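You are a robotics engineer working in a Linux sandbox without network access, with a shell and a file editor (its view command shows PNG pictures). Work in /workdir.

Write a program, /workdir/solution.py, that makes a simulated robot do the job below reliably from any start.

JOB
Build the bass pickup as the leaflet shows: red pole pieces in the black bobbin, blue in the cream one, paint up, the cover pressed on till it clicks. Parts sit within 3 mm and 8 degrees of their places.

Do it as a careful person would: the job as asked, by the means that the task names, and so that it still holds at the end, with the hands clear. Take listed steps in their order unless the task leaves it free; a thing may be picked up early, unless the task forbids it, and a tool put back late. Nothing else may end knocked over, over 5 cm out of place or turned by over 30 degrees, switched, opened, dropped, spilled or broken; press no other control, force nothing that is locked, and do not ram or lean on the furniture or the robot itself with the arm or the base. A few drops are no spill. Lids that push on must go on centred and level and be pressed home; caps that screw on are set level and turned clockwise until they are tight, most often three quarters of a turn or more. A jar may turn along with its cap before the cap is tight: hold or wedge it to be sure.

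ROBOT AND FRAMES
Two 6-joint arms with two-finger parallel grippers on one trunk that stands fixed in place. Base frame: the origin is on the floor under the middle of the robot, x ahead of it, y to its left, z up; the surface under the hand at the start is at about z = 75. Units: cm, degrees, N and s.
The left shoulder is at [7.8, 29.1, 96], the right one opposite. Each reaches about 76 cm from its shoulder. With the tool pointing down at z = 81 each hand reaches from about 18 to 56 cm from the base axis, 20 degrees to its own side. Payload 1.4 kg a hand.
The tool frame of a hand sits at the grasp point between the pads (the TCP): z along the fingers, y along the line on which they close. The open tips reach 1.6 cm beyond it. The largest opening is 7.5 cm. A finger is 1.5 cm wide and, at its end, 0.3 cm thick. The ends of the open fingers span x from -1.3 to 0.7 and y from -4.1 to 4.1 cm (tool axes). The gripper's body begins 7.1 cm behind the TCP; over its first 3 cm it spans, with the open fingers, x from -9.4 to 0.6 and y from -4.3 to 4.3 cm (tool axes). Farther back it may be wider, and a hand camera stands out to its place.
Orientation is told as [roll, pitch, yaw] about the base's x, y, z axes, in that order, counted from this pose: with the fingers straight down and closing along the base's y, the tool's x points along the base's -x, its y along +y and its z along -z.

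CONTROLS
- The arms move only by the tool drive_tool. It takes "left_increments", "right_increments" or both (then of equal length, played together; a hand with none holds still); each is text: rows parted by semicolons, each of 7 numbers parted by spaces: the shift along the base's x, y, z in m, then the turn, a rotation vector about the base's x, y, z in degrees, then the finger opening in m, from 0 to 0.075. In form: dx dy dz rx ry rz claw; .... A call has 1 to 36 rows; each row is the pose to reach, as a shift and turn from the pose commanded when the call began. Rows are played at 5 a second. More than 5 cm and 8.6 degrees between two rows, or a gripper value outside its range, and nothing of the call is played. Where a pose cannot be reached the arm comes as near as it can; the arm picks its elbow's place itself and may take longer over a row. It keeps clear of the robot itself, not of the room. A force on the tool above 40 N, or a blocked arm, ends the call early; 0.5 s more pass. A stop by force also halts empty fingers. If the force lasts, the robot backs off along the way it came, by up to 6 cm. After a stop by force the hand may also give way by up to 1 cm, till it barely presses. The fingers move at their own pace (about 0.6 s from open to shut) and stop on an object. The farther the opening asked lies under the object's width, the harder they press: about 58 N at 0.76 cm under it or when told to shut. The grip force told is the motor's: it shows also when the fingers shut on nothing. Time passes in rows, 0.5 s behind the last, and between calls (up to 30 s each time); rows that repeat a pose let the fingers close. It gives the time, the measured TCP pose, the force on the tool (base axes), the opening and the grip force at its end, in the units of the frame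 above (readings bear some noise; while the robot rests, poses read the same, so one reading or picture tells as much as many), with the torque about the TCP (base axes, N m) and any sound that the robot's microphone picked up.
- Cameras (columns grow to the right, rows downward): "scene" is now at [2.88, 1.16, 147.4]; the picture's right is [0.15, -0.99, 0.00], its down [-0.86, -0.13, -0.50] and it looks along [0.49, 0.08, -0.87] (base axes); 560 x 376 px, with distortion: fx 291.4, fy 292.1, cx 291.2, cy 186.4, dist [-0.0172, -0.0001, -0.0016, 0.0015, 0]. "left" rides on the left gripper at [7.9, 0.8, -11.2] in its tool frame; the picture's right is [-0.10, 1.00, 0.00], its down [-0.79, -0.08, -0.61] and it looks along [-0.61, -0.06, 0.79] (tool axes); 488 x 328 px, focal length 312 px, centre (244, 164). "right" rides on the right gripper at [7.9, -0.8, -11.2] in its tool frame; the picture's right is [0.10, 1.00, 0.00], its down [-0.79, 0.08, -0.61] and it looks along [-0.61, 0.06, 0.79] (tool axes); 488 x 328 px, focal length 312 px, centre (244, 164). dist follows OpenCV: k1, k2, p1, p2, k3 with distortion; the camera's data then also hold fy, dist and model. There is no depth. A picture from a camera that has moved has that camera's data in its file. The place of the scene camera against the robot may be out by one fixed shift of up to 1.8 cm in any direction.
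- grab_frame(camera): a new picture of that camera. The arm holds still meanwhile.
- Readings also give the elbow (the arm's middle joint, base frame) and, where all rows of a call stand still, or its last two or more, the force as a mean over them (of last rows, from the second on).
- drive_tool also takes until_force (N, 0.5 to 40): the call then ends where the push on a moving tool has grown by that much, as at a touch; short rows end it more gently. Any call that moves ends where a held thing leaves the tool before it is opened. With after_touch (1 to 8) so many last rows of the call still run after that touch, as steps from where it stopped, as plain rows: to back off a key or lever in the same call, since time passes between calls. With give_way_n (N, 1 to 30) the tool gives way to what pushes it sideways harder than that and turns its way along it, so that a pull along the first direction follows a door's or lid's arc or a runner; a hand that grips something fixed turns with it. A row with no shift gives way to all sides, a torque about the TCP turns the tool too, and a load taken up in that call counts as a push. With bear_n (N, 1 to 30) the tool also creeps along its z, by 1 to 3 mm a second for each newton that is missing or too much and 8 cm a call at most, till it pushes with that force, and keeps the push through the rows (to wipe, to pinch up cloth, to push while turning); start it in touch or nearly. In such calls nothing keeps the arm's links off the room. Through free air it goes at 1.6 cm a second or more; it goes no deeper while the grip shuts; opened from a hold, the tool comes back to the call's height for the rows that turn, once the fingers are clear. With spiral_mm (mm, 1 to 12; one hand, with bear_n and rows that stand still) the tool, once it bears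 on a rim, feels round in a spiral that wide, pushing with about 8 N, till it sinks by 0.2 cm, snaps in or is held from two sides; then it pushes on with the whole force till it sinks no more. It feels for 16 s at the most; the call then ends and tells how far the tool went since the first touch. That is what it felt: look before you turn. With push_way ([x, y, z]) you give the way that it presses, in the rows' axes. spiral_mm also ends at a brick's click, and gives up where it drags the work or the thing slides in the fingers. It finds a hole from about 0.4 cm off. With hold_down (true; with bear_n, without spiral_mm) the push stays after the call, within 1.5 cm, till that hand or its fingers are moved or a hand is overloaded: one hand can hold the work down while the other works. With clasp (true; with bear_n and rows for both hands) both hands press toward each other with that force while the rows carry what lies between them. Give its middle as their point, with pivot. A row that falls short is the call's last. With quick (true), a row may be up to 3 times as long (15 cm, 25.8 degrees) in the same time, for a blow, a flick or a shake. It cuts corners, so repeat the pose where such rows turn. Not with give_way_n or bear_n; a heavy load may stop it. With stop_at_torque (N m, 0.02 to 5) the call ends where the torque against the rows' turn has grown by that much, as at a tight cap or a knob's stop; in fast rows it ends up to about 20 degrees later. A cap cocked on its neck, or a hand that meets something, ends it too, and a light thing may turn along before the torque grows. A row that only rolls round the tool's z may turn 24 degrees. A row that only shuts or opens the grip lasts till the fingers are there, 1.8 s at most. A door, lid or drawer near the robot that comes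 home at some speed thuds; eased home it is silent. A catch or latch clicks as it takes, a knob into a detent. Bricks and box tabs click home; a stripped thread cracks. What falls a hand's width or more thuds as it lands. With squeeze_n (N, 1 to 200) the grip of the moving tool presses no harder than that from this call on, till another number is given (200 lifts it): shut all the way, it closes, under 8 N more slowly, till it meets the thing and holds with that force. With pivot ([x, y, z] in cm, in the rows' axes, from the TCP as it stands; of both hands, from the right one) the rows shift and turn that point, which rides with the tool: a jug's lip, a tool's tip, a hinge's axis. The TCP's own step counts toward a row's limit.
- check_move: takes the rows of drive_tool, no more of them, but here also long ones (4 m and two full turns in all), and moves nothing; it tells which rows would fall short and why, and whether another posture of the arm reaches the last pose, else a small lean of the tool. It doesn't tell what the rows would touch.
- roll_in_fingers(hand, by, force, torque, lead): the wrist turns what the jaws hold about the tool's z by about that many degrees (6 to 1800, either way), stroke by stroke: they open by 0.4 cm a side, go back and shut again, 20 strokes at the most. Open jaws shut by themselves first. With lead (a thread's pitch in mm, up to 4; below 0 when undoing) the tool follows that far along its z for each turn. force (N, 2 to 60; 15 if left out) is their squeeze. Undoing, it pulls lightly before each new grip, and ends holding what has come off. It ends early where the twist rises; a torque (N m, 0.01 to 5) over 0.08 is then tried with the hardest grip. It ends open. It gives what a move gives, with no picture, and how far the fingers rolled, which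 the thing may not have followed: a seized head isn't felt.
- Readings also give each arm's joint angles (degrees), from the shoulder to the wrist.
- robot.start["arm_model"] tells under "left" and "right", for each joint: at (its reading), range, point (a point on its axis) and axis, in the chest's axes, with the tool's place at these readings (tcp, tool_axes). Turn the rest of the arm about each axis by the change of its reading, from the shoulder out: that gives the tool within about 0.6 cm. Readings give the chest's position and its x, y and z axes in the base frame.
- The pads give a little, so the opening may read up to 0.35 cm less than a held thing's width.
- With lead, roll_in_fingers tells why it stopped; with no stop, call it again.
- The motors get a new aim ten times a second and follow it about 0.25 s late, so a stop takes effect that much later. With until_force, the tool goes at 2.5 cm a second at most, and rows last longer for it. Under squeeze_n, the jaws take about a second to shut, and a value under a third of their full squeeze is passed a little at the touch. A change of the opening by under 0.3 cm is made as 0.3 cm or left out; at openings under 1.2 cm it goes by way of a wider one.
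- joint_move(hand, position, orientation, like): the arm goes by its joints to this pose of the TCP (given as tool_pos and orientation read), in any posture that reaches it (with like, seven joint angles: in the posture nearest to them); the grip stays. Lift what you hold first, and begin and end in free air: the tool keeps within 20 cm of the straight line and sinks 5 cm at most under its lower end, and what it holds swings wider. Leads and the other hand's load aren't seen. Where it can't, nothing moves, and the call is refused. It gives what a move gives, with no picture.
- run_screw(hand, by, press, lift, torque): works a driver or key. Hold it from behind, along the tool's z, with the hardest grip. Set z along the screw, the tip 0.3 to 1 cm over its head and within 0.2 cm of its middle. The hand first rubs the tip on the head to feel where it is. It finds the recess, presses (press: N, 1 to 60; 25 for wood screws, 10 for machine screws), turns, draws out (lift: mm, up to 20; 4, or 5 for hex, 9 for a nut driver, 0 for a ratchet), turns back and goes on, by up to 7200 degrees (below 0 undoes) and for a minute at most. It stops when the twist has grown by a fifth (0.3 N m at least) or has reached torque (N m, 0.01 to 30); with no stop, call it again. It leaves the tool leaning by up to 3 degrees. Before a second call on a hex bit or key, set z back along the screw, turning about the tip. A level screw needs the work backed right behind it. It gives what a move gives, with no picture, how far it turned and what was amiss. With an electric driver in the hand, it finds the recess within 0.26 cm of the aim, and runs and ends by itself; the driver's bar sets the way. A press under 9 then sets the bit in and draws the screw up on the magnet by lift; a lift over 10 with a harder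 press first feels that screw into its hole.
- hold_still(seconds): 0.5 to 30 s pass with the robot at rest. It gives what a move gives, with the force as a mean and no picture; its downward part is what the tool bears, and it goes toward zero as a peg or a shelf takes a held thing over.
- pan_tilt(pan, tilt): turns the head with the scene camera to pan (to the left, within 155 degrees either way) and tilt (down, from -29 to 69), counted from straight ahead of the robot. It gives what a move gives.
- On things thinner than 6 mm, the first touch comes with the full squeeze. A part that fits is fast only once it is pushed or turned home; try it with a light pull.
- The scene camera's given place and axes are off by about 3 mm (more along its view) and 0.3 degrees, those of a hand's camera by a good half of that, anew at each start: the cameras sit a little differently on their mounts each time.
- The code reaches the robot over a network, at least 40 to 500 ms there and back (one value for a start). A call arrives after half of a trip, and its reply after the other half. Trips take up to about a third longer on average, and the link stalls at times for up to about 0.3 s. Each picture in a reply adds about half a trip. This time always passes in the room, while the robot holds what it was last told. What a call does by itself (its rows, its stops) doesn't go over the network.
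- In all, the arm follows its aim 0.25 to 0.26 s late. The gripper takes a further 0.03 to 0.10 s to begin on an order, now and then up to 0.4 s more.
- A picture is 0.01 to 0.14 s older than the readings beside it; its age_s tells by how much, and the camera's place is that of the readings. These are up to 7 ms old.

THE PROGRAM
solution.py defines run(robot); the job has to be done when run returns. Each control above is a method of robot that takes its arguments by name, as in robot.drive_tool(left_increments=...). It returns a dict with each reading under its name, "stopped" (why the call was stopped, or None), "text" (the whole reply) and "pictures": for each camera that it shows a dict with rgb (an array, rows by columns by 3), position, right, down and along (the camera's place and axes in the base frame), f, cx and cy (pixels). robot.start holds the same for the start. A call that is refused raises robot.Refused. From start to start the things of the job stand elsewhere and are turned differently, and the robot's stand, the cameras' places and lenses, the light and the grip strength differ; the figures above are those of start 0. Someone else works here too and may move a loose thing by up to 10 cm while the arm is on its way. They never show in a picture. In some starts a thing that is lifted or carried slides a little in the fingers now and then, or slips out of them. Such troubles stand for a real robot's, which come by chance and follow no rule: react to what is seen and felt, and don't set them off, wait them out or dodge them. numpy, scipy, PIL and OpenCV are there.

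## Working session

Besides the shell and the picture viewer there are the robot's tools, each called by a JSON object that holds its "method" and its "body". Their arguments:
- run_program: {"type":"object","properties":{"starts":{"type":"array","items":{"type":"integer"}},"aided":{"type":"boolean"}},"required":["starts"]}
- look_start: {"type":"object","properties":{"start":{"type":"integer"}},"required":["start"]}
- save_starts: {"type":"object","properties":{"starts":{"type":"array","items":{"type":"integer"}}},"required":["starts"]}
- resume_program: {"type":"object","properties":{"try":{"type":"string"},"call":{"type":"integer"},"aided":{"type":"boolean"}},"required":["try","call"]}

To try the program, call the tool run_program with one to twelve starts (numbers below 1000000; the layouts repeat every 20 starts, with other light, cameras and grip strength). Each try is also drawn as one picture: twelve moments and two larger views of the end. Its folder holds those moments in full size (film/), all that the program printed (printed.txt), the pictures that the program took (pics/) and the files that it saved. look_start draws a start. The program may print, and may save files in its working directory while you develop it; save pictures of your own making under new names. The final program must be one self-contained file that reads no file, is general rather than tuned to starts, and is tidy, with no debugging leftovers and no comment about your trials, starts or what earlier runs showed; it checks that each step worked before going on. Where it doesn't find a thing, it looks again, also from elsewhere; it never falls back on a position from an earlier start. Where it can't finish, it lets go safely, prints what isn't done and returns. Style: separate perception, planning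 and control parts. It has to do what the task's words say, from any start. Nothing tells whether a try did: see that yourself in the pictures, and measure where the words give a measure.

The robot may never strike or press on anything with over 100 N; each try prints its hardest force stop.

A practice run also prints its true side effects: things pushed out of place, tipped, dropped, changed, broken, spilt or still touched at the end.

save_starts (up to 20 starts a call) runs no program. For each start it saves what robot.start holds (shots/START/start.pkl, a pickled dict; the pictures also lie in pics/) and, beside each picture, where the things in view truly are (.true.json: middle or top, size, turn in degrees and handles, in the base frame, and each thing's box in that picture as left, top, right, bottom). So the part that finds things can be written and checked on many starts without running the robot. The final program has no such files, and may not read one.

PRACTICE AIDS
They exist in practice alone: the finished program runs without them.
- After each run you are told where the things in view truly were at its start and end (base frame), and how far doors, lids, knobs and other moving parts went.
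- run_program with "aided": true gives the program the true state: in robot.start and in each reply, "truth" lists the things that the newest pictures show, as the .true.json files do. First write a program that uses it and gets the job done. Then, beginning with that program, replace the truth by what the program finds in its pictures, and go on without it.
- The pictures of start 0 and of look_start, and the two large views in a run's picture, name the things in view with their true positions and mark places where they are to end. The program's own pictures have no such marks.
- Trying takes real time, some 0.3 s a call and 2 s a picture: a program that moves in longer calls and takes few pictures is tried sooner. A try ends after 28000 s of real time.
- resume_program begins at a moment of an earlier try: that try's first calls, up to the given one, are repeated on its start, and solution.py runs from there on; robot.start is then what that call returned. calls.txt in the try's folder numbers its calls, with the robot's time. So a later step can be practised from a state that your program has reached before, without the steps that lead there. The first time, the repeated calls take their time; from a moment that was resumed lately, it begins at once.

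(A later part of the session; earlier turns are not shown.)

```bash
cd /workdir && cat src/g_planning.py
```

```text
# ======================================================================================
# Planning: grips, places and ways
# ======================================================================================

@dataclass
class Handling:
    """How a kind of part is gripped and brought into its place (cm)."""
    openings: tuple  # of the fingers on the way to the part, best first
    release: float   # of the fingers when they let go of it
    depth: float     # of the finger tips below its top
    rim: float       # above its place, where it lands if it is off
    push: float      # below the rim, to try whether it goes in
    entered: float   # below the rim, where it seems to have gone in
    capture: float   # how far off it may be and still go in
    squeeze: float   # of the fingers (N)
    nearer: float    # by which it is aimed toward the camera, which sees only its near end well


HANDLING = {"pole": Handling((2.3, 1.7), 1.55, 0.85, BOBBIN_HIGH, 0.7, 0.21, 0.05, 40, 0),
            "bobbin": Handling((4.6, 3.6, 2.95), 2.8, 0.7, PIN_TOP - SEAT, 0.55, 0.15, 0.1, 20, 0),
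            "cover": Handling((7.2, 6.6, 6.15), 6.0, 0.9, BOBBIN_HIGH, 0.6, 0.15, 0.08, 20, 0.06)}
PITCH_RANGE = (-46, 41)
STANDS_UP_TO = 12


def slots():
    """The parts in their places, in the order of the leaflet."""
    rows = (("black", "red", PIN_X), ("cream", "blue", -PIN_X))
    return ([Part("bobbin", shade, Pose(None, (x, 0, SEAT + BOBBIN_HIGH))) for shade, _, x in rows]
            + [Part("pole", paint, Pose(None, (x, y * np.sign(x), SEAT + POLE_LONG)))
               for _, paint, x in rows for y in BORE_Y]
            + [Part("cover", "black", Pose(None, (0, 0, SEAT + COVER_HIGH)))])


def tip_at(point, axes):
    """The hand's pose that has the middle of its finger tips at a point."""
    return Pose(axes, point - axes @ TIP)


def lowest_tip_at(point, yaw, pitch):
    """The hand's pose that has the lowest corner of its finger tips at the height of a point."""
    axes = tool_axes(yaw, pitch)
    return tip_at(point + TIP_REACH[pitch > 0] * abs(axes[2, 0]) * EZ, axes)


def by_the_ends(grasp):
    """Whether a pole piece is held along its length."""
    return abs(grasp.R[1, 2]) > 0.8


def upward(pose):
    """The way up along the fingers' faces."""
    return unit(EZ - pose.R[2, 1] * pose.R[:, 1])


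# The robot stops a move that brings this outline of a hand into its deck, or near its arm's foot or upper arm.
DECK = Solid.between((-40, -43.3, 77.8), (16.55, 43.3, 86.9))
FOOT_RADIUS, UPPER_ARM_RADIUS = 4.6, 4.95
HAND_OUTLINE = np.array([(x, y * side, z) for side in (1, 0, -1) for x, y, z in (
    (0.6, 3.8, 1.6), (0.6, 5, -2), (-4, 5, -2), (0.6, 6.2, -5.8), (-5, 6.2, -5.6), (-9, 6.2, -5.4), (-9, 5.8, -7.8),
    (-1.8, 6.3, -7.5), (4, 3, -11), (8.4, 1.4, -11.3), (9.6, 1.6, -13.2), (0, 3, -16))])


def room_to_body(chain, q):
    tool, (foot, shoulder, elbow, *_), _ = chain.frames(q)
    points = tool(HAND_OUTLINE)
    return min(DECK.distance(points).min(),
               distance_to_segment(points, foot - 7 * EZ, foot + 2 * EZ).min() - FOOT_RADIUS,
               distance_to_segment(points, shoulder, elbow).min() - UPPER_ARM_RADIUS)


def comfort(hand, poses):
    """How freely the arm can take these poses: the least distance of a joint from its limit in
    degrees, or of the hand from the robot's body in millimetres. Negative if out of reach."""
    least, q = 90.0, None
    for pose in poses:
        q = hand.joints_for(pose, q)
        if q is None:
            return -90.0
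        least = min(least, hand.chain.margin(q), hand.chain.bend(q) - 16, 10 * room_to_body(hand.chain, q) + 5)
    return least


def viewpoint(hand, point, distance, axes):
    """The hand's pose that shows a point in the picture's middle column, clear of the fingers."""
    return Pose(axes, point - axes @ hand.model.mount(distance * unit([0, -0.3, 1])))


def sees(hand, pose, point, solids):
    """Whether the hand's camera has a free view of a point, past solids and the robot's deck."""
    eye = pose(hand.model.mount.p)
    return in_sight(point[None] + 0.3 * EZ, eye, solids)[0] and in_sight(point[None], eye, [hand.deck], 0.8)[0]


def bearing(hand, point):
    """The yaw at which the arm reaches straight out to a point."""
    reach = np.asarray(point) - hand.calibration.board.inv(hand.chain.points[0])
    return np.degrees(np.arctan2(reach[1], reach[0]))


def cheapest(options, *extra_costs):
    """The option (cost, ...) whose cost plus extra costs is least, with that sum as its cost; or None."""
    best, least = None, np.inf
    for cost, *option in sorted(options, key=lambda o: o[0]):
        for extra_cost in extra_costs:
            if cost < least:
                cost += extra_cost(*option)
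        if cost < least:
            best, least = (cost, *option), cost
    return best


class Planner:
    """Chooses among poses of the hands. A `grasp` is the pose of a part in the hand's frame."""

    SPOTS = [np.array([x, y, 0.0]) for x in (-7, -4.5, -2, 1, 4, 7) for y in np.arange(-22.5, 23, 2.5)]
    # Ways, as their cost and how far they bow from the straight line; None moves the joints evenly.
    BOWS = [(0, (0, 0, 0)), (3, (-3, 0, 0)), (4, None), (7, (-7, 0, 0)), (10, (4, 0, 3))]

    def __init__(self, scene, hands):
        self.scene, self.hands = scene, hands
        self.failures = []

    def strain(self, hand, pose, opening, part, rise=3.5):
        """The cost of working at a pose: more where the camera's view is blocked or work has failed
        before, and infinite if the hand doesn't fit there or can't reach it."""
        up = upward(pose)
        gap = self.scene.clearance([pose.shifted(up * h) for h in (0, 0.7, 1.5, 3)], opening, [part])
        ease = comfort(hand, [pose.shifted(up * h) for h in (0, rise / 2, rise)]) if gap > 0.04 else -1
        if ease < 4:
            return np.inf
        twists = [pose.twist_to(failed) for other, failed in self.failures if other is hand]
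        failed = sum(np.linalg.norm(t[:3]) < 4 and np.linalg.norm(t[3:]) < np.radians(18) for t in twists)
        blind = not sees(hand, pose, pose(TIP), self.scene.around(part))
        return 0.6 * max(0, 25 - ease) + 2 * max(0, 12 - ease) + 30 * max(0, 0.4 - gap) + 15 * failed + 25 * blind

    def grip_strain(self, part, hand, pose, opening):
        """As strain(), but also infinite if anything else would come between the closing fingers."""
        cost = self.strain(hand, pose, opening, part, 3.0)
        widths = np.linspace(part.span(pose.R[:, 1]), opening, 4)[:-1]
        free = cost < np.inf and all(self.scene.clearance([pose], width, [part]) > -0.08 for width in widths)
        return cost if free else np.inf

    def grips(self, hand, part):
        """Poses of the hand around a part, as (cost, hand, pose, opening)."""
        handling, ahead = HANDLING[part.kind], bearing(hand, part.middle)
        if part.kind != "pole":
            poses = self.block_grips(part, handling)
        elif abs(part.tilt - 90) > 70:
            top = part.middle + POLE_LONG / 2 * EZ
            poses = [(0.3 * abs(pitch) + 0.04 * abs(yaw) + 40 * less,
                      lowest_tip_at(top + (less - handling.depth) * EZ, ahead + yaw, pitch))
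                     for yaw in range(-105, 106, 15) for pitch in (0, -10, -20, -28, -35, -43, 12, 24, 35)
                     for less in (0, 0.2)]
        else:
            poses = [(8 * abs(along - 0.7) + 40 * less + 0.5 * max(0, -25 - pitch),
                      lowest_tip_at(part.pose((0, 0, -along)) + (less - 0.39) * EZ, part.heading + yaw, pitch))
                     for yaw in (0, 180) for pitch in range(-43, 39, 3)
                     for along in (0.45, 0.7, 1.0, 1.3) for less in (0, 0.15)]
        return [(0.15 * abs(ahead) + cost + narrow, hand, pose, opening) for cost, pose in poses
                for narrow, opening in zip(np.linspace(0, 6, len(handling.openings)), handling.openings)]

    @staticmethod
    def end_grips(hand, part):
        """Grips on the two ends of a lying pole piece, for one that lies against something."""
        axis = part.pose.R[:, 2]
        for side, pitch, aside, height in itertools.product((1, -1), (0, 15, -15, 30, -30), (0, 0.3, -0.3), (-0.3, -0.05)):
            level = lowest_tip_at(aside * unit(np.cross(axis, EZ)) + height * EZ, part.heading + 90 * side, pitch)
            pose = Pose(turn_onto(axis * [1, 1, 0], axis), part.middle) @ level
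            yield 30 + 0.3 * abs(pitch) + 20 * (abs(aside) + height), hand, pose, POLE_LONG + 1.0

    @staticmethod
    def block_grips(part, handling):
        """Grips across a bobbin or cover. The hand may lean a little against it, or stay more upright
        than a tilted one, with the tips below both outer corners. The cover is best taken nearer
        to the camera's end, so that the baseplate shows beyond it."""
        nearer = 1.5 * (part.kind == "cover")
        roll = np.degrees(np.arcsin(part.pose.R[2, 0]))
        slope = np.degrees(np.arcsin(part.pose.R[2, 1]))
        for lean in np.sign(roll) * np.arange(0, min(abs(roll) + 3, 39), 6) if abs(roll) > 3 else (0, 4, -4):
            frame, back = Pose(part.pose.R @ about(EY, lean), part.middle), abs(lean)
            corner = (about(EY, -back) @ (part.half * [-1, 0, 1]))[2]
            depth = max(handling.depth - 0.25 * (back > 4), 0.5) - corner - 0.15 * (back > 12)
            for along, yaw, pitch, less in itertools.product((0, 1.5, -1.5, 3, -3), (90, -90),
                                                             (0, -10, -20, -30, 12, 24), (0, 0.2)[:2 - (back > 12)]):
                yield ((3 + 2 * nearer) * abs(along + nearer * np.sign(yaw)) + 0.3 * abs(pitch) + 2 * back + 25 * less
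                       + 0.1 * abs(pitch - slope * np.sign(yaw)),
                       frame @ lowest_tip_at(np.array([0, along, less - depth]), yaw, pitch))

    def release_height(self, pose, slot, part):
        """How far above its place a part has to be let go to keep the fingers clear."""
        handling = HANDLING[slot.kind]
        for height in np.arange(0.1, handling.rim - 0.5, 0.1):
            if self.scene.clearance([pose.shifted(EZ * height)], handling.release, [part]) > 0.12:
                return height
        return None

    def insertion(self, hand, part, grasp, slot):
        """The best way to put a gripped part in its place: (cost, the part's pose there), or None."""
        handling, ahead = HANDLING[slot.kind], bearing(hand, slot.pose.p)
        if angle_between(grasp.R[:, 2], -EZ) > 36 or abs(grasp.R[1, 2]) > 0.14:
            return None
        if slot.kind == "pole":
            upright = turn_onto(TOOL_DOWN @ grasp.R[:, 2], EZ) @ TOOL_DOWN @ grasp.R
            options = [(0.04 * abs(yaw), Pose(about(EZ, ahead + yaw) @ upright, slot.pose.p))
                       for yaw in range(-90, 91, 15)]
        else:
            options = [(0.0, Pose(about(EZ, yaw), slot.pose.p)) for yaw in (0, 180)]

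        def strain(goal):
            pose = (goal @ grasp.inv).shifted(EZ * (handling.rim - 0.55))
            return 2 * self.strain(hand, pose, handling.release, part, 3.0)
        return cheapest(options, strain)

    def pressing(self, part, point):
        """A pose in which closed finger tips stand on a point of a part: (cost, hand, pose), or None."""
        options = [(0.1 * abs(yaw - bearing(hand, point)) + 0.1 * abs(bearing(hand, point)) + 0.7 * abs(pitch), hand,
                    lowest_tip_at(point, yaw, pitch))
                   for hand in self.hands for yaw in range(-90, 91, 15) for pitch in (0, -8, -16, -24)]
        return cheapest(options, lambda hand, pose: self.strain(hand, pose.shifted(EZ * 0.6), 0, part, 2.0))

    def direct(self, part, slot):
        """A grip with which the part can go straight to its place: (cost, hand, pose, opening), or None."""
        known = {}

        def strain(hand, pose, opening):
            grasp = pose.inv @ part.pose
            key = (hand.side, *np.round(grasp.R[:, 2], 2), *np.round(grasp.p, 1))
            if key not in known:
                known[key] = self.insertion(hand, part, grasp, slot)
            return known[key][0] + self.grip_strain(part, hand, pose, opening) if known[key] else np.inf
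        return cheapest([g for hand in self.hands for g in self.grips(hand, part)], strain)

    @staticmethod
    def standing_pitch(grasp):
        """The pitch of the hand at which a gripped part is upright."""
        return np.degrees(np.arctan2(grasp.R[0, 2], -grasp.R[2, 2]))

    def left_tilt(self, grasp):
        """How far from upright a gripped part stays when the hand pitches as far as it can."""
        pitch = self.standing_pitch(grasp)
        return 90 if by_the_ends(grasp) else abs(pitch - np.clip(pitch, *PITCH_RANGE))

    def raising(self, part):
        """A grip with which a lying pole piece can be stood up, or None."""
        options = [(cost + 3 * self.left_tilt(pose.inv @ part.pose), hand, pose, opening)
                   for h in self.hands for cost, hand, pose, opening in self.grips(h, part)
                   if self.left_tilt(pose.inv @ part.pose) < STANDS_UP_TO - 1]
        return cheapest(options, functools.partial(self.grip_strain, part))

    def any_grip(self, part):
        options = [(cost + 0.2 * angle_between(pose.R[:, 2], -EZ), hand, pose, opening)
                   for h in self.hands for cost, hand, pose, opening in self.grips(h, part)]
        if part.kind == "pole" and part.tilt > 160:
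            options = [option for option in options if angle_between(option[2].R[:, 2], -EZ) > 15]
        if part.kind == "pole" and abs(part.tilt - 90) < 25:
            options += [grip for hand in self.hands for grip in self.end_grips(hand, part)]
        return cheapest(options, functools.partial(self.grip_strain, part))

    def grip(self, part, slot):
        """The best grip on a part: one for a slot if there is any, else one to set it down with."""
        plan = slot and self.direct(part, slot)
        if plan:
            return plan
        plan = (part.kind == "pole" and self.raising(part)) or self.any_grip(part)
        return plan and (plan[0] + 40, *plan[1:])

    def set_down(self, hand, part, grasp):
        """Where to put a gripped part on the board for a new grip: upright if the hand can turn it
        that far, else lying so that it can be stood up from there. Gives the part's pose, or None."""
        wanted = self.standing_pitch(grasp)
        stands = part.kind != "pole" or self.left_tilt(grasp) < STANDS_UP_TO
        if not stands:
            wanted = 0 if by_the_ends(grasp) else wanted - 90 * np.sign(wanted)
        pitch = np.clip(wanted, *PITCH_RANGE)
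        pitches = [p for p in (pitch, pitch - 3 * np.sign(pitch), pitch - 6 * np.sign(pitch))
                   if abs(p - wanted) < (STANDS_UP_TO + 1 if stands else 58)]
        others = [solid for solid in self.scene.solids([part]) if solid not in SUPPORTS[:2]]
        options = []
        for spot in self.SPOTS:
            room = min(solid.distance(spot + 0.3 * EZ) for solid in others)
            ahead = bearing(hand, spot)
            if room > part.half[0] + 0.9:
                cost = 4 * max(0, 4 - room) + 0.25 * np.linalg.norm(spot - part.middle) + 0.2 * np.linalg.norm(spot)
                options += [(cost + 2 * abs(p - wanted) + (0 if stands else 0.2 * abs(abs(yaw) - 80)), spot,
                             tool_axes(ahead + yaw, p) @ grasp.R) for yaw in range(-105, 106, 15) for p in pitches]

        def placed(spot, R):
            if part.kind != "pole":
                R = turn_onto(R[:, 2], EZ) @ R if abs(grasp.R[1, 2]) < 0.14 else R
            moved = part.at(Pose(R, spot + R[:, 2] * part.half[2]))
            return moved.at(moved.pose.shifted(-EZ * moved.solid().surface()[:, 2].min()))

        def strain(spot, R):
            moved = placed(spot, R)
            points = moved.solid().surface()
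            if (np.abs(points[:, :2]) > np.subtract(BOARD_HALF, 0.5)).any() or min(
                    solid.distance(points).min() for solid in others) < 0.8:
                return np.inf
            return self.strain(hand, moved.pose @ grasp.inv, hand.loosened, part, 2.5)

        def outlook(spot, R):
            if stands:
                return 0
            real, part.pose = part.pose, placed(spot, turn_onto(R[:, 2], R[:, 2] * [1, 1, 0]) @ R).pose
            plan, part.pose = self.raising(part), real
            return 0.5 * max(0, plan[0] - 35) if plan else 25
        best = cheapest(options, strain, outlook)
        return best and placed(*best[1:]).pose

    def dropping(self, hand):
        """A pose of the hand over the clearest spot of the board that it reaches."""
        others = [solid for solid in self.scene.solids([hand.load]) if solid not in SUPPORTS[:2]]
        options = [(-min(solid.distance(spot + 0.3 * EZ) for solid in others), tip_at(spot + 3.5 * EZ, tool_axes(yaw)))
                   for spot in self.SPOTS for yaw in bearing(hand, spot) + np.array([0, 45, -45])]
        best = cheapest(options, lambda pose: self.strain(hand, pose.shifted(-2.5 * EZ), hand.loosened, hand.load))
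        if best is None:
            raise Trouble(f"no room for the {hand.load}")
        return best[1]

    def view(self, hand, point, distance, yaw, pitch):
        """The pose nearest to a wanted one from which the hand's camera shows a point, or None."""
        options = [(abs(more_yaw) / 2.5 + abs(more_pitch) + 2 * abs(farther),
                    viewpoint(hand, point, distance + farther, tool_axes(yaw + more_yaw, pitch + more_pitch)))
                   for more_yaw in (0, 15, -15, 30, -30, 50, -50, 75, -75)
                   for more_pitch in (0, -8, 8, -16, 16, -26, 26, -38) for farther in (0, -4, 5)]
        for _, pose in sorted(options, key=lambda option: option[0]):
            if (sees(hand, pose, point, SUPPORTS[:2]) and self.scene.clearance([pose], hand.FULL_OPENING) > 2.0
                    and comfort(hand, [pose]) > 10 and self.route(hand, pose, hand.FULL_OPENING)):
                return pose
        return None

    def route(self, hand, goal, opening):
        """Poses that take the hand through free air from above where it is to above a goal, or None."""
        start, board = hand.pose, hand.calibration.board.inv
        but, carried = ([hand.load], hand.load.at(hand.grasp).solid().surface()) if hand.load else ([], None)
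        ease_now, ease_then = comfort(hand, [start]), comfort(hand, [goal])
        shares = np.linspace(0, 1, 31)

        def lack(ease):
            return np.inf if ease < min(0, ease_now - 2) else max(0, min(12, ease_now, ease_then) - 2 - ease)

        def tightness(gap):
            return 25 * max(0, 1.3 - gap) if gap > 0.25 else np.inf

        @functools.cache
        def ends(rise):
            height = min(start(TIP)[2], goal(TIP)[2]) + rise
            return [pose.shifted(upward(pose) * max(0, height - pose(TIP)[2])) for pose in (start, goal)]

        @functools.cache
        def poses(rise, bow):
            first, last = ends(rise)
            q_first, q_last = hand.joints_for(first), hand.joints_for(last)
            swung = [board @ hand.model.hand(q_first + (q_last - q_first) * s) for s in shares]
            if bow is None:
                return swung
            aside = np.outer(np.sqrt(np.abs(np.sin(np.pi * shares))), bow)
            tips = first(TIP) + np.outer(shares, last(TIP) - first(TIP)) + aside
            return [tip_at(tip, pose.R) for tip, pose in zip(tips, swung)]

        best = cheapest([(rise + cost, rise, bow) for rise in (0, 1, 2, 3, 4.5, 6, 8, 11, 16, 22) for cost, bow in self.BOWS],
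                        lambda rise, _: max(lack(comfort(hand, [blend(end, top, s) for s in (0.3, 0.6, 1)]))
                                            for end, top in zip((start, goal), ends(rise))),
                        lambda *way: tightness(self.scene.clearance(poses(*way), opening, but, carried)),
                        lambda *way: 2 * lack(comfort(hand, poses(*way))))
        return best and poses(*best[1:])
```

```bash
cd /workdir && cat src/h_control.py src/i_workshop.py
```

```text
# ======================================================================================
# Control: one hand
# ======================================================================================

def paced(poses, step):
    """Rows along a chain of poses, about `step` cm or 2.5 * step degrees apart, that begin and end gently."""
    twists = np.array([a.twist_to(b) for a, b in zip(poses, poses[1:])])
    lengths = np.maximum(np.linalg.norm(twists[:, :3], axis=1) / step,
                         np.degrees(np.linalg.norm(twists[:, 3:], axis=1)) / min(2.5 * step, 6))
    marks = np.r_[0, np.cumsum(lengths + 1e-6)]
    share = np.linspace(0, 1, int(marks[-1]) + 2)[1:]
    places = np.interp((share + share * share * (3 - 2 * share)) / 2 * marks[-1], marks, np.arange(len(poses)))
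    return [poses[k].nudged(twists[k] * (place - k))
            for place in places for k in [min(int(place), len(twists) - 1)]]


class Hand:
    """An arm with its gripper and camera. Poses are true poses in the board's frame, apart from
    commands, which are in the robot's own terms."""

    FULL_OPENING = 7.5
    STIFFNESS = 10.0  # N for each cm of lag
    TRAIL = np.array([0, 0, -0.2, 0, 0, 0])
    WIGGLE = np.radians([1.2, 0, 0, 0, 1.5, 1.5])

    def __init__(self, robot, side, calibration):
        self.robot, self.side, self.calibration = robot, side, calibration
        self.model = calibration.arms[side]
        self.chain = self.model.chain
        self.q = self.chain.q0
        self.opening = self.FULL_OPENING
        self.correction, self.trim = np.zeros(6), self.TRAIL
        self.load = self.grasp = self.aim = None
        self.parked = self.calibrated = self.clicked = False
        self.read(robot.start)
        self.command = self.measured

    def read(self, reply):
        self.reply = reply
        self.clicked |= bool(re.search("snap|click", str(reply.get("heard"))))
        axes = Rotation.from_euler("xyz", reply[f"{self.side}_orientation"], degrees=True)
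        self.measured = Pose(axes.as_matrix() @ TOOL_DOWN, reply[f"{self.side}_tool_pos"])
        self.width = reply[f"{self.side}_grip_width"]
        self.upthrust = reply[f"{self.side}_wrist_force"][2]
        self.update_joints(self.measured)

    def update_joints(self, tool):
        read = np.radians(self.reply[f"{self.side}_joint angles"])[Chain.MOVING]
        q = self.chain.solve(tool, read)
        self.q = read if q is None else q

    @property
    def pose(self):
        """Where the hand is, going by the readings and the last picture."""
        return (self.calibration.board.inv @ self.model.hand(self.q)).nudged(self.correction)

    @property
    def deck(self):
        return DECK.placed(self.calibration.board.inv)

    @property
    def lag(self):
        """How far the hand stays above its command."""
        return self.measured.p[2] - self.command.p[2]

    @property
    def push(self):
        """About how hard the hand presses down."""
        return self.lag * self.STIFFNESS

    @property
    def holds(self):
        """Whether the fingers are kept apart by about as much as their load is wide."""
        return self.opening == 0 and self.width > 2 * self.load.half[0] - 0.4

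    @property
    def loosened(self):
        """An opening that frees what the fingers hold."""
        return min(self.width + 1.3, self.FULL_OPENING)

    def locate(self, camera):
        self.correction = np.zeros(6)
        self.correction = self.pose.twist_to(camera @ self.model.camera_on_hand().inv)

    def joints_for(self, goal, seed=None):
        return self.model.readings_for(self.calibration.board @ goal, seed)

    def commands_for(self, goals):
        commands, q = [], self.q
        for goal in goals:
            q = self.joints_for(goal, q)
            if q is None or self.chain.margin(q) < -1:
                raise Trouble(f"the {self.side} hand can't reach there")
            commands.append(self.chain.pose(q))
        return commands

    def play(self, commands, openings=None, **options):
        """Plays commands as rows; raises Trouble if they are cut short."""
        openings = np.broadcast_to(self.opening if openings is None else openings, len(commands))
        self.parked = False
        for first in range(0, len(commands), 36):
            rows = []
            for command, width in zip(commands[first:first + 36], openings[first:]):
                twist = self.command.twist_to(command)
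                rows.append(" ".join(f"{v:.6f}" for v in (*twist[:3] / 100, *np.degrees(twist[3:]), width / 100)))
            try:
                self.read(self.robot.drive_tool(**{f"{self.side}_increments": ";".join(rows)}, **options))
            except self.robot.Refused as refusal:
                raise Trouble(f"a move was refused: {refusal}")
            self.command, self.opening = command, width
            if "out of reach" in self.reply["text"]:
                self.command = self.measured.nudged(self.TRAIL)
                raise Trouble(f"the {self.side} hand fell short of its goal")
            if "commanded pose is now" in self.reply["text"]:
                self.command = self.measured
            if self.reply["stopped"]:
                raise Trouble(f"the {self.side} hand was stopped: {self.reply['stopped']}")

    def sweep(self, q_goal):
        """Takes the joints evenly to q_goal."""
        q_now = self.chain.solve(self.command, self.q)
        q_now = self.q if q_now is None else q_now
        poses = [self.chain.pose(q_now + (q_goal - q_now) * s) for s in np.linspace(0, 1, 21)]
        self.play(paced([self.command] + poses[1:], 3.2) + poses[-1:])

    def rows_along(self, route, goal):
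        """Rows that rise to a route, follow it and come down on a goal."""
        *route, goal = self.commands_for(route + [goal])
        rows = paced([self.command, route[0]], 1.0)
        return len(rows), rows + paced(route, 2.0 if self.load else 3.0) + paced([route[-1], goal], 1.2)

    def shift(self, shift, step=0.7):
        self.play(paced([self.command, self.command.shifted(self.calibration.board.R @ shift)], step))

    def descend(self, aim, lift, beyond=0.0):
        """Rises to `lift` above a pose, shakes the upright joints to one side of their friction,
        and comes down on the pose, so that it lands alike each time; then goes on by `beyond`."""
        self.aim, up, goal = aim, upward(aim), aim.nudged(self.trim)
        heights = np.r_[lift, np.arange(0.7, lift - 0.2, 0.45)[::-1], 0.4, 0.2, 0.05, 0.05]
        heights = np.r_[heights, -np.linspace(0, beyond, 5)[1:], -beyond] if beyond else np.r_[heights[:-2], 0, 0]
        top, *down = self.commands_for([goal.shifted(up * h) for h in heights])
        rows = [self.command.shifted(up * max(0, (top.p - self.command.p) @ up))]
        aside = self.chain.pose(self.chain.solve(top, self.q) + self.WIGGLE)
        self.play(paced([self.command] + rows, 0.8) + rows + paced(rows + [aside], 2.5) + [aside, top, top] + down)

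    def learn(self, aim, gain=1.0):
        """Corrects later descents by how far the hand is from its aim."""
        self.trim = self.trim + gain * self.pose.twist_to(aim)
        if np.linalg.norm(self.trim[:3]) > 2.0:
            raise Trouble(f"the {self.side} hand doesn't follow its aim")

    def grip(self, squeeze):
        self.play([self.command] * 6, 0, squeeze_n=squeeze)

    def release(self, opening):
        self.load = None
        self.play([self.command] * 4, opening)

    def snap(self):
        """A new picture with the robot's own parts masked out, placed by the readings."""
        picture = Picture(self.robot.grab_frame(camera=self.side)["pictures"][self.side])
        self.update_joints(picture.camera @ self.model.read_mount.inv)
        picture.camera = self.pose @ self.model.camera_on_hand()
        return picture.without(self.model.fingers(self.width)).behind(self.deck)
# ======================================================================================
# Control: getting about and looking
# ======================================================================================

class Workshop:
    """Both hands and what they know of the table."""

    # Views of the left half, as x and y of the point in view, distance, yaw and pitch.
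    SURVEY = [(-9, 12, 31, 0, 8), (-9, 27, 31, 0, 8), (0, 27, 31, 0, 2), (9, 25, 31, 0, -4), (9, 9, 31, -15, -4),
              (0, 9, 31, -15, 2), (0, 2, 26, -85, 0), (-2, 17, 27, -60, -12), (-1, 20, 28, 65, 0)]
    SEARCH = [(-6, 36, 28, 20, 12), (4, 36, 28, 20, 8), (12, 32, 26, 60, 0), (12, 18, 24, 75, 0), (11, 20, 24, -75, 0),
              (11, 6, 24, -80, 0), (-9, 20, 24, -75, 10), (-9, 3, 24, -80, 10), (0, 0, 22, -20, 20)]

    def __init__(self, robot):
        self.robot = robot
        self.calibration = Calibration(robot.start)
        self.hands = [Hand(robot, side, self.calibration) for side in SIDES]
        self.scene = Scene()
        self.planner = Planner(self.scene, self.hands)
        self.volume = Volume()
        self.board_found = False

    @staticmethod
    def outward(hand):
        return 1 if hand.side == "left" else -1

    def go_high(self, hand, position, pitch=0.0):
        """Moves high above the table to a place given in the robot's own terms, if it can."""
        x, y, z = position
        q = hand.chain.solve(Pose(tool_axes(0, pitch), (x, y * self.outward(hand), z)))
        if q is not None and hand.chain.margin(q) > 1:
            hand.sweep(q)

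    def park(self, hand):
        if hand.parked:
            return
        if hand.calibrated:
            self.travel(hand, self.calibration.board.inv @ Pose(tool_axes(), (22, 42 * self.outward(hand), 100)))
        else:
            self.go_high(hand, (22, 42, 100))
        hand.parked = True

    def travel(self, hand, goal, opening=None):
        """Takes the hand to a pose through free air, with the other hand out of the way."""
        if self.board_found and goal.p[2] < 22:
            self.park(self.hands[hand is self.hands[0]])
        opening = hand.opening if opening is None else opening
        route = self.planner.route(hand, goal, max(opening, hand.opening, hand.width))
        if route is None:
            raise Trouble(f"no free way for the {hand.side} hand")
        rising, rows = hand.rows_along(route, goal)
        hand.correction, hand.trim = np.zeros(6), hand.TRAIL
        hand.play(rows, [hand.opening] * rising + [opening] * (len(rows) - rising))

    def look(self, hand):
        """A new picture, placed by the landmarks in it. What the hand holds is measured anew;
        an empty hand's calibration is improved."""
        picture = hand.snap()
        if hand.load:
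            self.measure_grasp(hand, picture)
        loose = [part.solid() for part in self.scene.parts if not part.fitted]
        fit = self.calibration.observe(hand.side, picture.hiding(loose, 3), hand.q,
                                       self.scene.landmarks(picture.camera.p), learn=not hand.load)
        if np.linalg.norm(picture.camera.p - fit.camera.p) > 0.4 or not fit.good: say('LOOK', fit.matched, fit.shown, tw(picture.camera.twist_to(fit.camera)))
        if fit.good:
            picture.camera = fit.camera
        hand.locate(picture.camera)
        if hand.load:
            hand.load.pose = hand.pose @ hand.grasp
        return picture

    @staticmethod
    def measure_grasp(hand, picture):
        """Finds the held part in the fingers, also if it has slid."""
        frame = picture.camera @ hand.model.camera_on_hand().inv
        held = hand.load.at(frame @ hand.grasp)
        steady = follow(held, picture, (0.06, 0.02, 0.03, 0.3, 0.3, 0.4), (), frame, True)
        slid = follow(held, picture, (0.3, 0.05, 0.35, 1 if held.kind == "pole" else 5, 8, 2), (), frame, True)
        fit = slid if slid.score > steady.score + 6 + 0.05 * slid.shown else steady
        if ALL or fit is slid or fit.share < 0.6 or np.abs(fit.x[:3]).max() > 0.05: say('grasp', 'SLID' * (fit is slid), tw(fit.x), fit.matched, fit.shown, round(getattr(fit, 'paint', 0), 2), round(steady.score), round(slid.score), tw(slid.x), hand.width)
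        if not hand.holds or not fit.seen:
            raise Trouble(f"the {hand.load} isn't in the fingers as it should be")
        hand.load.pose, hand.grasp = fit.pose, frame.inv @ fit.pose

    def find_board(self, hand):
        """Looks for a rack from high up, and begins the arm's calibration on it."""
        places = [((x, y, 98), pitch) for y in (18, 11, 24) for x, pitch in ((28, 4), (21, 8), (35, 0))]
        if self.board_found:
            x, y, _ = self.calibration.board(RACK_AT[SIDES.index(hand.side)] + (0,))
            places.insert(0, ((x - 2, abs(y), 98), 0))
        for number, (position, pitch) in enumerate(places):
            self.go_high(hand, position, pitch)
            picture = Picture(self.robot.grab_frame(camera=hand.side)["pictures"][hand.side])
            hand.update_joints(picture.camera @ hand.model.read_mount.inv)
            if number == 0:
                hand.model.measure_mount([Picture(self.robot.start["pictures"][hand.side]), picture], hand.width)
            picture = picture.without(hand.model.fingers(hand.width))
            fits = [self.calibration.match(hand.side, picture, hand.q, guess)
                    for guess in self.calibration.guesses(hand.side, picture, hand.q)]
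            fit = max(fits, key=lambda f: f.matched - 0.4 * f.shown, default=None)
            if fit and fit.share > 0.7 and fit.matched > 90:
                self.calibration.update(hand.side, fit.x, fit.information)
                self.board_found = hand.calibrated = True
                return
        raise Trouble(f"the {hand.side} camera doesn't find the work board")

    def views(self, hand, shots):
        """Pictures of points, each from about a distance, yaw and pitch, as far as the hand can go there."""
        pictures = []
        for shot in shots:
            pose = self.planner.view(hand, *shot)
            if pose:
                self.travel(hand, pose, hand.FULL_OPENING)
                pictures.append(self.look(hand))
        return pictures

    def survey(self, hand, shots):
        """Pictures of this hand's half of the table, from which the arm is calibrated as well."""
        if not hand.calibrated:
            self.park(self.hands[hand is self.hands[0]])
            self.find_board(hand)
        side = self.outward(hand)
        return self.views(hand, [(np.array([x, y * side, 0]), distance, yaw * side, pitch)
                                 for x, y, distance, yaw, pitch in shots])

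    def close_views(self, point, distance=22, sides=((-75, 8), (0, 12), (75, 8))):
        """Pictures of a point from several sides (yaw and pitch), by the nearer hand."""
        hand = min(self.hands, key=lambda h: np.linalg.norm(self.calibration.board(point) - h.chain.points[0]))
        return self.views(hand, [(point, distance, bearing(hand, point) + yaw, pitch) for yaw, pitch in sides])

    def take_stock(self, wanted):
        """Finds the wanted parts on the table anew, and looks from elsewhere for those that don't show."""
        pictures = []
        for shots in (self.SURVEY, self.SEARCH):
            for hand in self.hands:
                pictures += self.survey(hand, shots)
            self.scene.parts[:] = [part for part in self.scene.parts if part.fitted]
            if all([self.identify(slot, pictures) for slot in sorted(wanted, key=lambda s: -s.half[0])]):
                break

    def identify(self, like, pictures):
        """Adds one more part of a kind to the scene, with closer looks where it is doubtful."""
        part = self.find(like, pictures)
        for _ in range(2):
            if part and part.sureness < 0.6 and like.kind != "pole":
                pictures += self.close_views(part.middle)
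                part = self.find(like, pictures, part.pose)
        if part and part.sureness > 0.4:
            self.scene.parts.append(part)
            say('found', str(part), part.middle, round(part.tilt), float(part.sureness))
        return part in self.scene.parts

    def find(self, like, pictures, *expected):
        if like.kind == "pole":
            return find_pole(like.colour, pictures, self.scene, self.volume)
        return find_block(like.kind, pictures, self.scene, self.volume, expected)

    def inspect(self, part):
        """Measures from close by how a loose part lies."""
        pictures = self.close_views(part.middle)
        self.scene.parts.remove(part)
        found = self.find(part, pictures, part.pose)
        if not found or found.colour != part.colour or found.sureness < 0.45:
            raise Trouble(f"the {part} isn't where it was")
        say('inspected', str(part), found.middle, found.middle - part.middle, round(found.tilt), found.pose.R[:, 2], float(found.sureness))
        found.sureness = 1.0
        self.scene.parts.append(found)
```

```bash
cd /workdir && cat src/j_assembly.py src/k_job.py
```

```text
# ======================================================================================
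# Control: handling the parts
# ======================================================================================

class Aimer:
    """Chooses where to try next for a hole whose measured place may be a little off."""

    SCATTER = 0.05

    def __init__(self, capture):
        self.capture = capture
        self.places = np.random.default_rng(0).normal(size=(400, 2)) * np.repeat([0.04, 0.12], 200)[:, None]
        self.weights = np.ones(len(self.places))
        self.offset = np.zeros(2)

    def missed(self, offset, toward):
        """Notes a try in vain. `toward` points to the side on which the hole is, as far as that is known."""
        away = self.places - offset
        self.weights *= 1 - 0.85 * np.exp(-0.5 * (away ** 2).sum(1) / self.capture ** 2)
        self.weights *= 1 + 0.8 * np.tanh(away @ toward / self.SCATTER)
        apart = ((self.places[:, None] - self.places) ** 2).sum(2)
        chances = np.exp(-0.5 * apart / (self.capture ** 2 + self.SCATTER ** 2)) @ self.weights
        self.offset = self.places[chances.argmax()]


class Assembler(Workshop):
    """Takes parts, sets them down and puts them in their places."""

    def track(self, part, found, picture):
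        """Brings a loose part's pose up to date from one picture, near the pose it was found in.
        Gives False if the picture speaks against its being there."""
        lean = 1.0 if part.tilt > 3 else 0.2
        spread = pole_spread(part, 0.25, 0.1) if part.kind == "pole" else (0.25, 0.25, 0.1, lean, lean, 2)
        fit = follow(part.at(found), picture, spread, self.scene.around(part))
        say('track', tw(fit.x), fit.matched, fit.shown, round(getattr(fit, 'paint', 0), 2))
        if fit.seen:
            part.pose = fit.pose
        return fit.seen or fit.shown < 60

    def pick(self, part, hand, pose, opening):
        """Grips a loose part with the hand at a pose, and lifts it."""
        found, grip, up = part.pose, part.pose.inv @ pose, upward(pose)
        lift = next((h for h in (1.2, 1.6, 2.0, 2.5, 3.0) if self.scene.clearance([pose.shifted(up * h)], opening) > 0.7
                     and (pose(TIP) + up * h)[2] > part.top + 0.5), 3.0)
        hand.aim = pose
        self.travel(hand, pose.shifted(up * (lift + 1)), opening)
        aim = pose.shifted(up * lift)
        hand.descend(aim, 1.0)
        if not self.track(part, found, self.look(hand)):
            raise Trouble(f"the {part} isn't where it was")
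        hand.learn(aim)
        free_thrust, across = hand.upthrust, pose.R[:2, 1]
        leeway = max(0, opening / 2 - part.half[0] - 0.6) * (part.kind != "pole" and part.tilt < 3)
        for slack in (0, 0.03, 0.06, 0.1, 0.15):
            aim = part.pose @ grip
            hand.descend(aim, lift)
            self.track(part, found, self.look(hand))
            error = hand.pose(TIP) - (part.pose @ grip)(TIP)
            say('pick error', error * 10, 'lag', hand.lag * 10, 'thrust', hand.upthrust - free_thrust)
            resting = hand.upthrust - free_thrust > 3.5
            aside = np.linalg.norm(error[:2] - across * np.clip(error[:2] @ across, -leeway, leeway))
            if aside < 0.18 + slack and -0.12 - slack < error[2] < (0.3 if resting else 0.12 + slack):
                break
            hand.learn(aim.shifted(EZ * error[2] * resting), 0.8)
        else:
            raise Trouble(f"the {hand.side} hand doesn't get to the {part}")
        grasp = hand.pose.inv @ part.pose
        hand.grip(HANDLING[part.kind].squeeze)
        grasp = self.squared(part, grasp, hand.width)
        if not part.at(grasp).span(EY) - 0.45 < hand.width < 1.1 * part.at(grasp).span(EY):
            hand.release(opening)
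            raise Trouble(f"the fingers don't close on the {part} alone")
        hand.load, hand.grasp = part, grasp
        self.look(hand)
        hand.shift(up * 2.0, 0.5)
        self.look(hand)

    @staticmethod
    def squared(part, grasp, width):
        """The pose in the hand that the closing fingers push a part into."""
        held = part.at(grasp)
        axis = grasp.R[:, 2 if part.kind == "pole" else 1]
        R = turn_onto(axis, axis * ([0, 1, 0] if part.kind == "pole" and by_the_ends(grasp) else [1, 0, 1])) @ grasp.R
        if part.kind != "pole" and width < 2 * part.half[0] + 0.04:
            R = turn_onto(R[:, 0], EY * np.sign(R[1, 0])) @ R
        return Pose(R, held.middle * [1, 0, 1] + R[:, 2] * part.half[2])

    def let_go(self, hand, opening):
        hand.release(opening)
        hand.shift(upward(hand.pose) * 3.0, 0.6)

    def set_down(self, hand):
        """Puts the held part on a free spot of the board, to be gripped anew."""
        part = hand.load
        self.look(hand)
        goal = self.planner.set_down(hand, part, hand.grasp)
        if goal is None:
            raise Trouble(f"no room to set the {part} down")
        aim = goal @ hand.grasp.inv
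        say('set down', goal.p, round(part.at(goal).tilt), 'pitch', self.planner.standing_pitch(hand.grasp))
        self.travel(hand, aim.shifted(EZ * 2.0))
        hand.descend(aim.shifted(EZ * 0.6), 1.4)
        self.look(hand)
        hand.learn(aim.shifted(EZ * 0.6))
        height = part.at(aim @ hand.grasp).solid().surface()[:, 2].min()
        hand.descend(aim.shifted(-EZ * (height + 0.1)), 1.8)
        self.look(hand)
        say('down', part.solid().surface()[:, 2].min(), round(part.tilt), hand.lag)
        self.let_go(hand, hand.loosened)

    def put_aside(self, hand):
        """Sets the held part down: by sight, else by feel, else it is let go where it is."""
        for way in (self.set_down, self.set_down_blind, self.back_off):
            with contextlib.suppress(Trouble):
                if hand.load:
                    way(hand)

    def set_down_blind(self, hand):
        self.travel(hand, self.planner.dropping(hand))
        free_lag = hand.lag
        while hand.lag < free_lag + 0.3 and hand.pose(TIP)[2] > 0.5:
            hand.shift(-EZ * 0.3, 0.15)
        hand.load.pose = hand.pose @ hand.grasp
        self.let_go(hand, hand.loosened)

    @staticmethod
    def back_off(hand):
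        """Opens the fingers and rises from wherever the hand is, away from the robot's body."""
        for step in (lambda: hand.release(hand.loosened),
                     lambda: hand.shift(EZ * 2), lambda: hand.shift(np.array([1.5, 0, 3]))):
            with contextlib.suppress(Trouble):
                step()

    def insert(self, hand, slot):
        """Tries the held part on its place until it goes in, and lets it go there. Gives whether it did."""
        part, handling = hand.load, HANDLING[slot.kind]
        planned, aimer = None, Aimer(handling.capture)
        for each in self.hands:
            each.clicked = False
        for _ in range(14):
            if planned is None or not self.alike(planned, hand.grasp):
                choice, planned = self.planner.insertion(hand, part, hand.grasp, slot), hand.grasp
                if choice is None:
                    return False
                goal = choice[1]
                nearer = unit((goal @ planned.inv).R[:, 0] * [1, 1, 0]) * handling.nearer
                free_lag = self.line_up(hand, goal.shifted(nearer + EZ * handling.rim))
                continue
            aimed = part.at(goal.shifted(nearer + np.r_[aimer.offset, handling.rim]))
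            aim = aimed.pose @ hand.grasp.inv
            hand.descend(aim, 1.7, handling.push)
            picture = self.look(hand)
            sunk, held_up = aimed.top - part.top, hand.lag - free_lag
            say('PECK', (part.foot - slot.foot) * 10, 'sunk', sunk * 10, 'lag', held_up * 10, tw(goal.twist_to(part.pose))[3:], 'aim', aimer.offset * 10)
            landed = picture.on_level(picture.project(part.foot), aimed.foot[2]) if part.kind == "pole" else part.foot
            if sunk < -0.45:
                return False
            if (sunk > handling.entered and held_up < handling.push - handling.entered - 0.1
                    and np.linalg.norm((part.foot - slot.foot)[:2]) < 0.45 and self.lower(hand, slot, goal)):
                return True
            if part.kind == "pole" and 0.05 < abs(sunk) < 0.4:
                hand.grasp = hand.pose.inv @ part.pose.shifted(landed - part.foot)
            yaw = part.pose.twist_to(goal)[5] * (part.kind != "pole")
            caught_end = -part.pose.R[:2, 2] / 0.08 * (part.kind == "cover")
            aimer.missed((landed - slot.foot - nearer)[:2], caught_end)
            miss = (aim @ hand.grasp)((0, 0, -2 * part.half[2])) - landed
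            hand.trim = hand.trim + 0.6 * np.r_[miss[:2], 0, 0, 0, yaw]
            say('   ray', (landed - slot.foot)[:2] * 10)
        return False

    @staticmethod
    def alike(grasp, other):
        return np.linalg.norm(grasp.p - other.p) < 0.35 and angle_between(grasp.R[:, 2], other.R[:, 2]) < 4

    def line_up(self, hand, pose):
        """Learns how the hand must be aimed to bring the held part down on a pose. Gives its lag in free air."""
        self.travel(hand, pose.shifted(EZ * 2.4) @ hand.grasp.inv)
        for height in (1.0, 0.3):
            aim = pose.shifted(EZ * height) @ hand.grasp.inv
            hand.descend(aim, 1.5)
            self.look(hand)
            say('trial', tw(pose.twist_to(hand.load.pose)), 'lag', hand.lag * 10)
            hand.learn(aim)
        return hand.lag

    def lower(self, hand, slot, goal):
        """Takes a part that has begun to enter its place down as far as the fingers allow, and lets it go.
        One that sticks halfway is let go as well: drawn back, it would take along what it sticks in."""
        part, handling = hand.load, HANDLING[slot.kind]
        wanted = self.planner.release_height(goal @ hand.grasp.inv, slot, part) or handling.rim - 0.55
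        height, before = part.top - slot.top, np.inf
        while wanted + 0.25 < height < before - 0.15:
            hand.shift(-EZ * min(height - wanted, 0.55), 0.2)
            self.look(hand)
            height, before = part.top - slot.top, height
        say('lowered', wanted, tw(goal.twist_to(part.pose)), hand.lag * 10, extra(hand.reply))
        if height > handling.rim - 0.28:
            return False
        self.let_go(hand, handling.release)
        part.pose = goal
        return True

    def press(self, part, height, force, along=0.0):
        """Pushes a part that sits too high down with the closed finger tips, until it clicks or
        the force is reached. Gives the hand that did it."""
        plan = self.planner.pressing(part, part.pose.p + [0, along, height])
        if plan is None:
            raise Trouble(f"the {part} can't be pressed")
        _, hand, pose = plan
        aim = pose.shifted(EZ * 0.5)
        self.travel(hand, aim.shifted(EZ * 2), 0)
        for _ in range(2):
            hand.descend(aim, 1.5)
            self.look(hand)
            hand.learn(aim)
        above = hand.command
        try:
            while not hand.clicked and hand.push < force and above.p[2] - hand.command.p[2] < 6:
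                hand.shift(-EZ * 0.4, 0.2)
                say('press', hand.lag * 10, hand.pose(TIP), hand.reply[hand.side + '_wrist_force'], extra(hand.reply))
        finally:
            hand.play(paced([hand.command, above.shifted(EZ * 2.5)], 0.8))
        return hand


# ======================================================================================
# The job
# ======================================================================================

class Job(Assembler):
    """Works through the leaflet, checks each step, and begins afresh where one goes wrong."""

    STEPS_PER_PART, TROUBLES_PER_PART = 60, 9

    def __init__(self, robot):
        super().__init__(robot)
        self.slots = slots()
        self.stale, self.audited, self.latched = True, False, False

    def fitted(self):
        return [part for part in self.scene.parts if part.fitted]

    def loose(self):
        return [part for part in self.scene.parts if not part.fitted]

    def empty_slots(self):
        return [slot for slot in self.slots if not any(slot.matches(part, 0.1) for part in self.fitted())]

    def borne(self, part):
        """Whether what a part belongs in is fitted."""
        return part.kind != "pole" or any(other.kind == "bobbin" and other.pose.p[0] * part.pose.p[0] > 0
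                                          for other in self.fitted())

    def review(self):
        """Looks over the whole table. Loose parts that sit in their places count as fitted."""
        self.take_stock(self.empty_slots())
        for slot, part in itertools.product(self.empty_slots(), self.loose()):
            if slot.matches(part, 0.2) and self.borne(part):
                part.pose, part.fitted, part.sureness = slot.pose, True, 1.0
        self.stale = False
        self.audit()

    def place_views(self):
        """Slanting pictures of the baseplate, which show how high the parts on it sit."""
        return self.close_views(1.5 * EZ, 19, ((-45, -14), (0, -14), (45, -14)))

    def audit(self):
        """Checks the fitted parts from several sides, and presses down those that sit too high."""
        fitted = sorted(self.fitted(), key=lambda part: part.kind)
        pictures = self.place_views() if fitted else []
        for part in fitted if all(part.kind != "cover" for part in fitted) else []:
            height = height_in_place(part, pictures, self.scene) if self.borne(part) else np.inf
            if 0.22 < height < np.inf:
                self.press(part, height, 8)
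                pictures = self.place_views()
                height = height_in_place(part, pictures, self.scene)
            if height > 0.35:
                self.scene.parts.remove(part)
                self.stale = True
        if self.stale:
            raise Trouble("a part has left its place")
        self.audited = True

    def fit(self, hand, slot):
        """Puts the held part in its slot and checks that it is there; else sets it down for a new grip."""
        part = hand.load
        self.audited = False
        if self.insert(hand, slot):
            part.fitted, part.sureness = True, 1.0
            if part.kind == "cover" or height_in_place(part, [self.look(hand)], self.scene) < 0.25:
                return
        else:
            self.set_down(hand)
        self.audit()

    def fetch(self, parts, slot):
        """Takes the handiest of the parts to a slot, or off the baseplate if there is none."""
        plans = {part: self.planner.grip(part, slot) for part in parts}
        part = min(parts, key=lambda p: (p.sureness >= 0.5, plans[p][0] if plans[p] else np.inf))
        if part.sureness < (0.5 if plans[part] and (part.kind != "pole" or part.tilt < 3) else 1):
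            return self.inspect(part)
        if not plans[part]:
            raise Trouble(f"the {part} can't be gripped")
        _, hand, pose, opening = plans[part]
        say('PLAN', str(part), part.middle, hand.side, plans[part][0], 'yaw', round(np.degrees(np.arctan2(-pose.R[1, 0], -pose.R[0, 0]))), 'pitch', round(np.degrees(np.arcsin(pose.R[2, 0]))), 'roll', round(np.degrees(np.arcsin(pose.R[2, 1]))), opening)
        part.sureness = 0.0
        self.pick(part, hand, pose, opening)
        if slot:
            self.fit(hand, slot)
        else:
            self.set_down(hand)

    def clear_plate(self, intruders):
        """Takes a stray part off the baseplate or, if none can be gripped, a fitted one near them."""
        strays = sorted(intruders, key=lambda part: -part.top)
        fitted = sorted(self.fitted(), key=lambda part: (-round(part.top), np.linalg.norm(part.middle - strays[0].middle)))
        part = next((part for part in strays + fitted if part.sureness < 1 or self.planner.grip(part, None)), strays[0])
        self.stale, part.fitted = part.fitted, False
        self.fetch([part], None)

    def latch(self):
        """Presses the cover until it has clicked and sits on the baseplate."""
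        cover = next(part for part in self.scene.parts if part.kind == "cover")
        for force, along in ((25, 0), (34, 0), (34, 3.0), (34, -3.0)):
            height = height_in_place(cover, self.place_views(), self.scene)
            if height > 0.9:
                self.scene.parts.remove(cover)
                self.stale = True
                raise Trouble("the cover isn't in its place")
            self.latched = any(hand.clicked for hand in self.hands)
            if self.latched:
                return
            self.press(cover, 0.2, force, along)
        raise Trouble("the cover doesn't click")

    def advance(self):
        """Takes the next step toward the finished pickup."""
        slot = next(iter(self.empty_slots()), None)
        wanted = [part for part in self.loose() if str(part) == str(slot)]
        intruders = [part for part in self.loose()
                     if (np.abs(part.solid().surface()[:, :2]) < np.add(PLATE_HALF, 0.1)).all(1).any()]
        if slot is None:
            self.latch()
        elif self.stale:
            self.review()
        elif intruders:
            self.clear_plate(intruders)
        elif not wanted:
            self.stale = True
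            raise Trouble(f"no {slot} is to be seen")
        elif slot.kind == "cover" and not self.audited:
            self.audit()
        else:
            self.fetch(wanted, slot)

    def recover(self):
        """Notes where the work failed, frees the hands of what they hold, and lifts them clear."""
        for hand in self.hands:
            if hand.aim:
                self.planner.failures.append((hand, hand.aim))
            if hand.load and hand.holds:
                self.put_aside(hand)
            elif hand.load:
                self.scene.parts.remove(hand.load)
                hand.load, self.stale = None, True
            if hand.aim and not hand.load:
                with contextlib.suppress(Trouble):
                    hand.shift(upward(hand.pose) * 2.0)

    def withdraw(self):
        """Takes both hands out of the way."""
        for hand in sorted(self.hands, key=lambda h: h.pose.p[2]):
            for _ in range(3):
                try:
                    self.park(hand)
                except Trouble as trouble:
                    say('UNSAFE', trouble)
                    self.back_off(hand)

    def work(self):
        steps, troubles, fewest = 0, 0, len(self.slots)
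        while not self.latched and steps < self.STEPS_PER_PART and troubles < self.TROUBLES_PER_PART:
            steps += 1
            for hand in self.hands:
                hand.aim = None
            try:
                self.advance()
            except Trouble as trouble:
                print(f"Trying again: {trouble}.")
                troubles += 1
                self.stale |= troubles % 3 == 2
                self.recover()
            if len(self.empty_slots()) < fewest:
                steps, troubles, fewest = 0, 0, len(self.empty_slots())
        self.withdraw()
        undone = [f"{slot} not fitted" for slot in self.empty_slots()] + ["cover not latched"] * (not self.latched)
        print("Not done: " + ", ".join(undone) + "." if undone else "The pickup is built.")


def run(robot):
    Job(robot).work()
```

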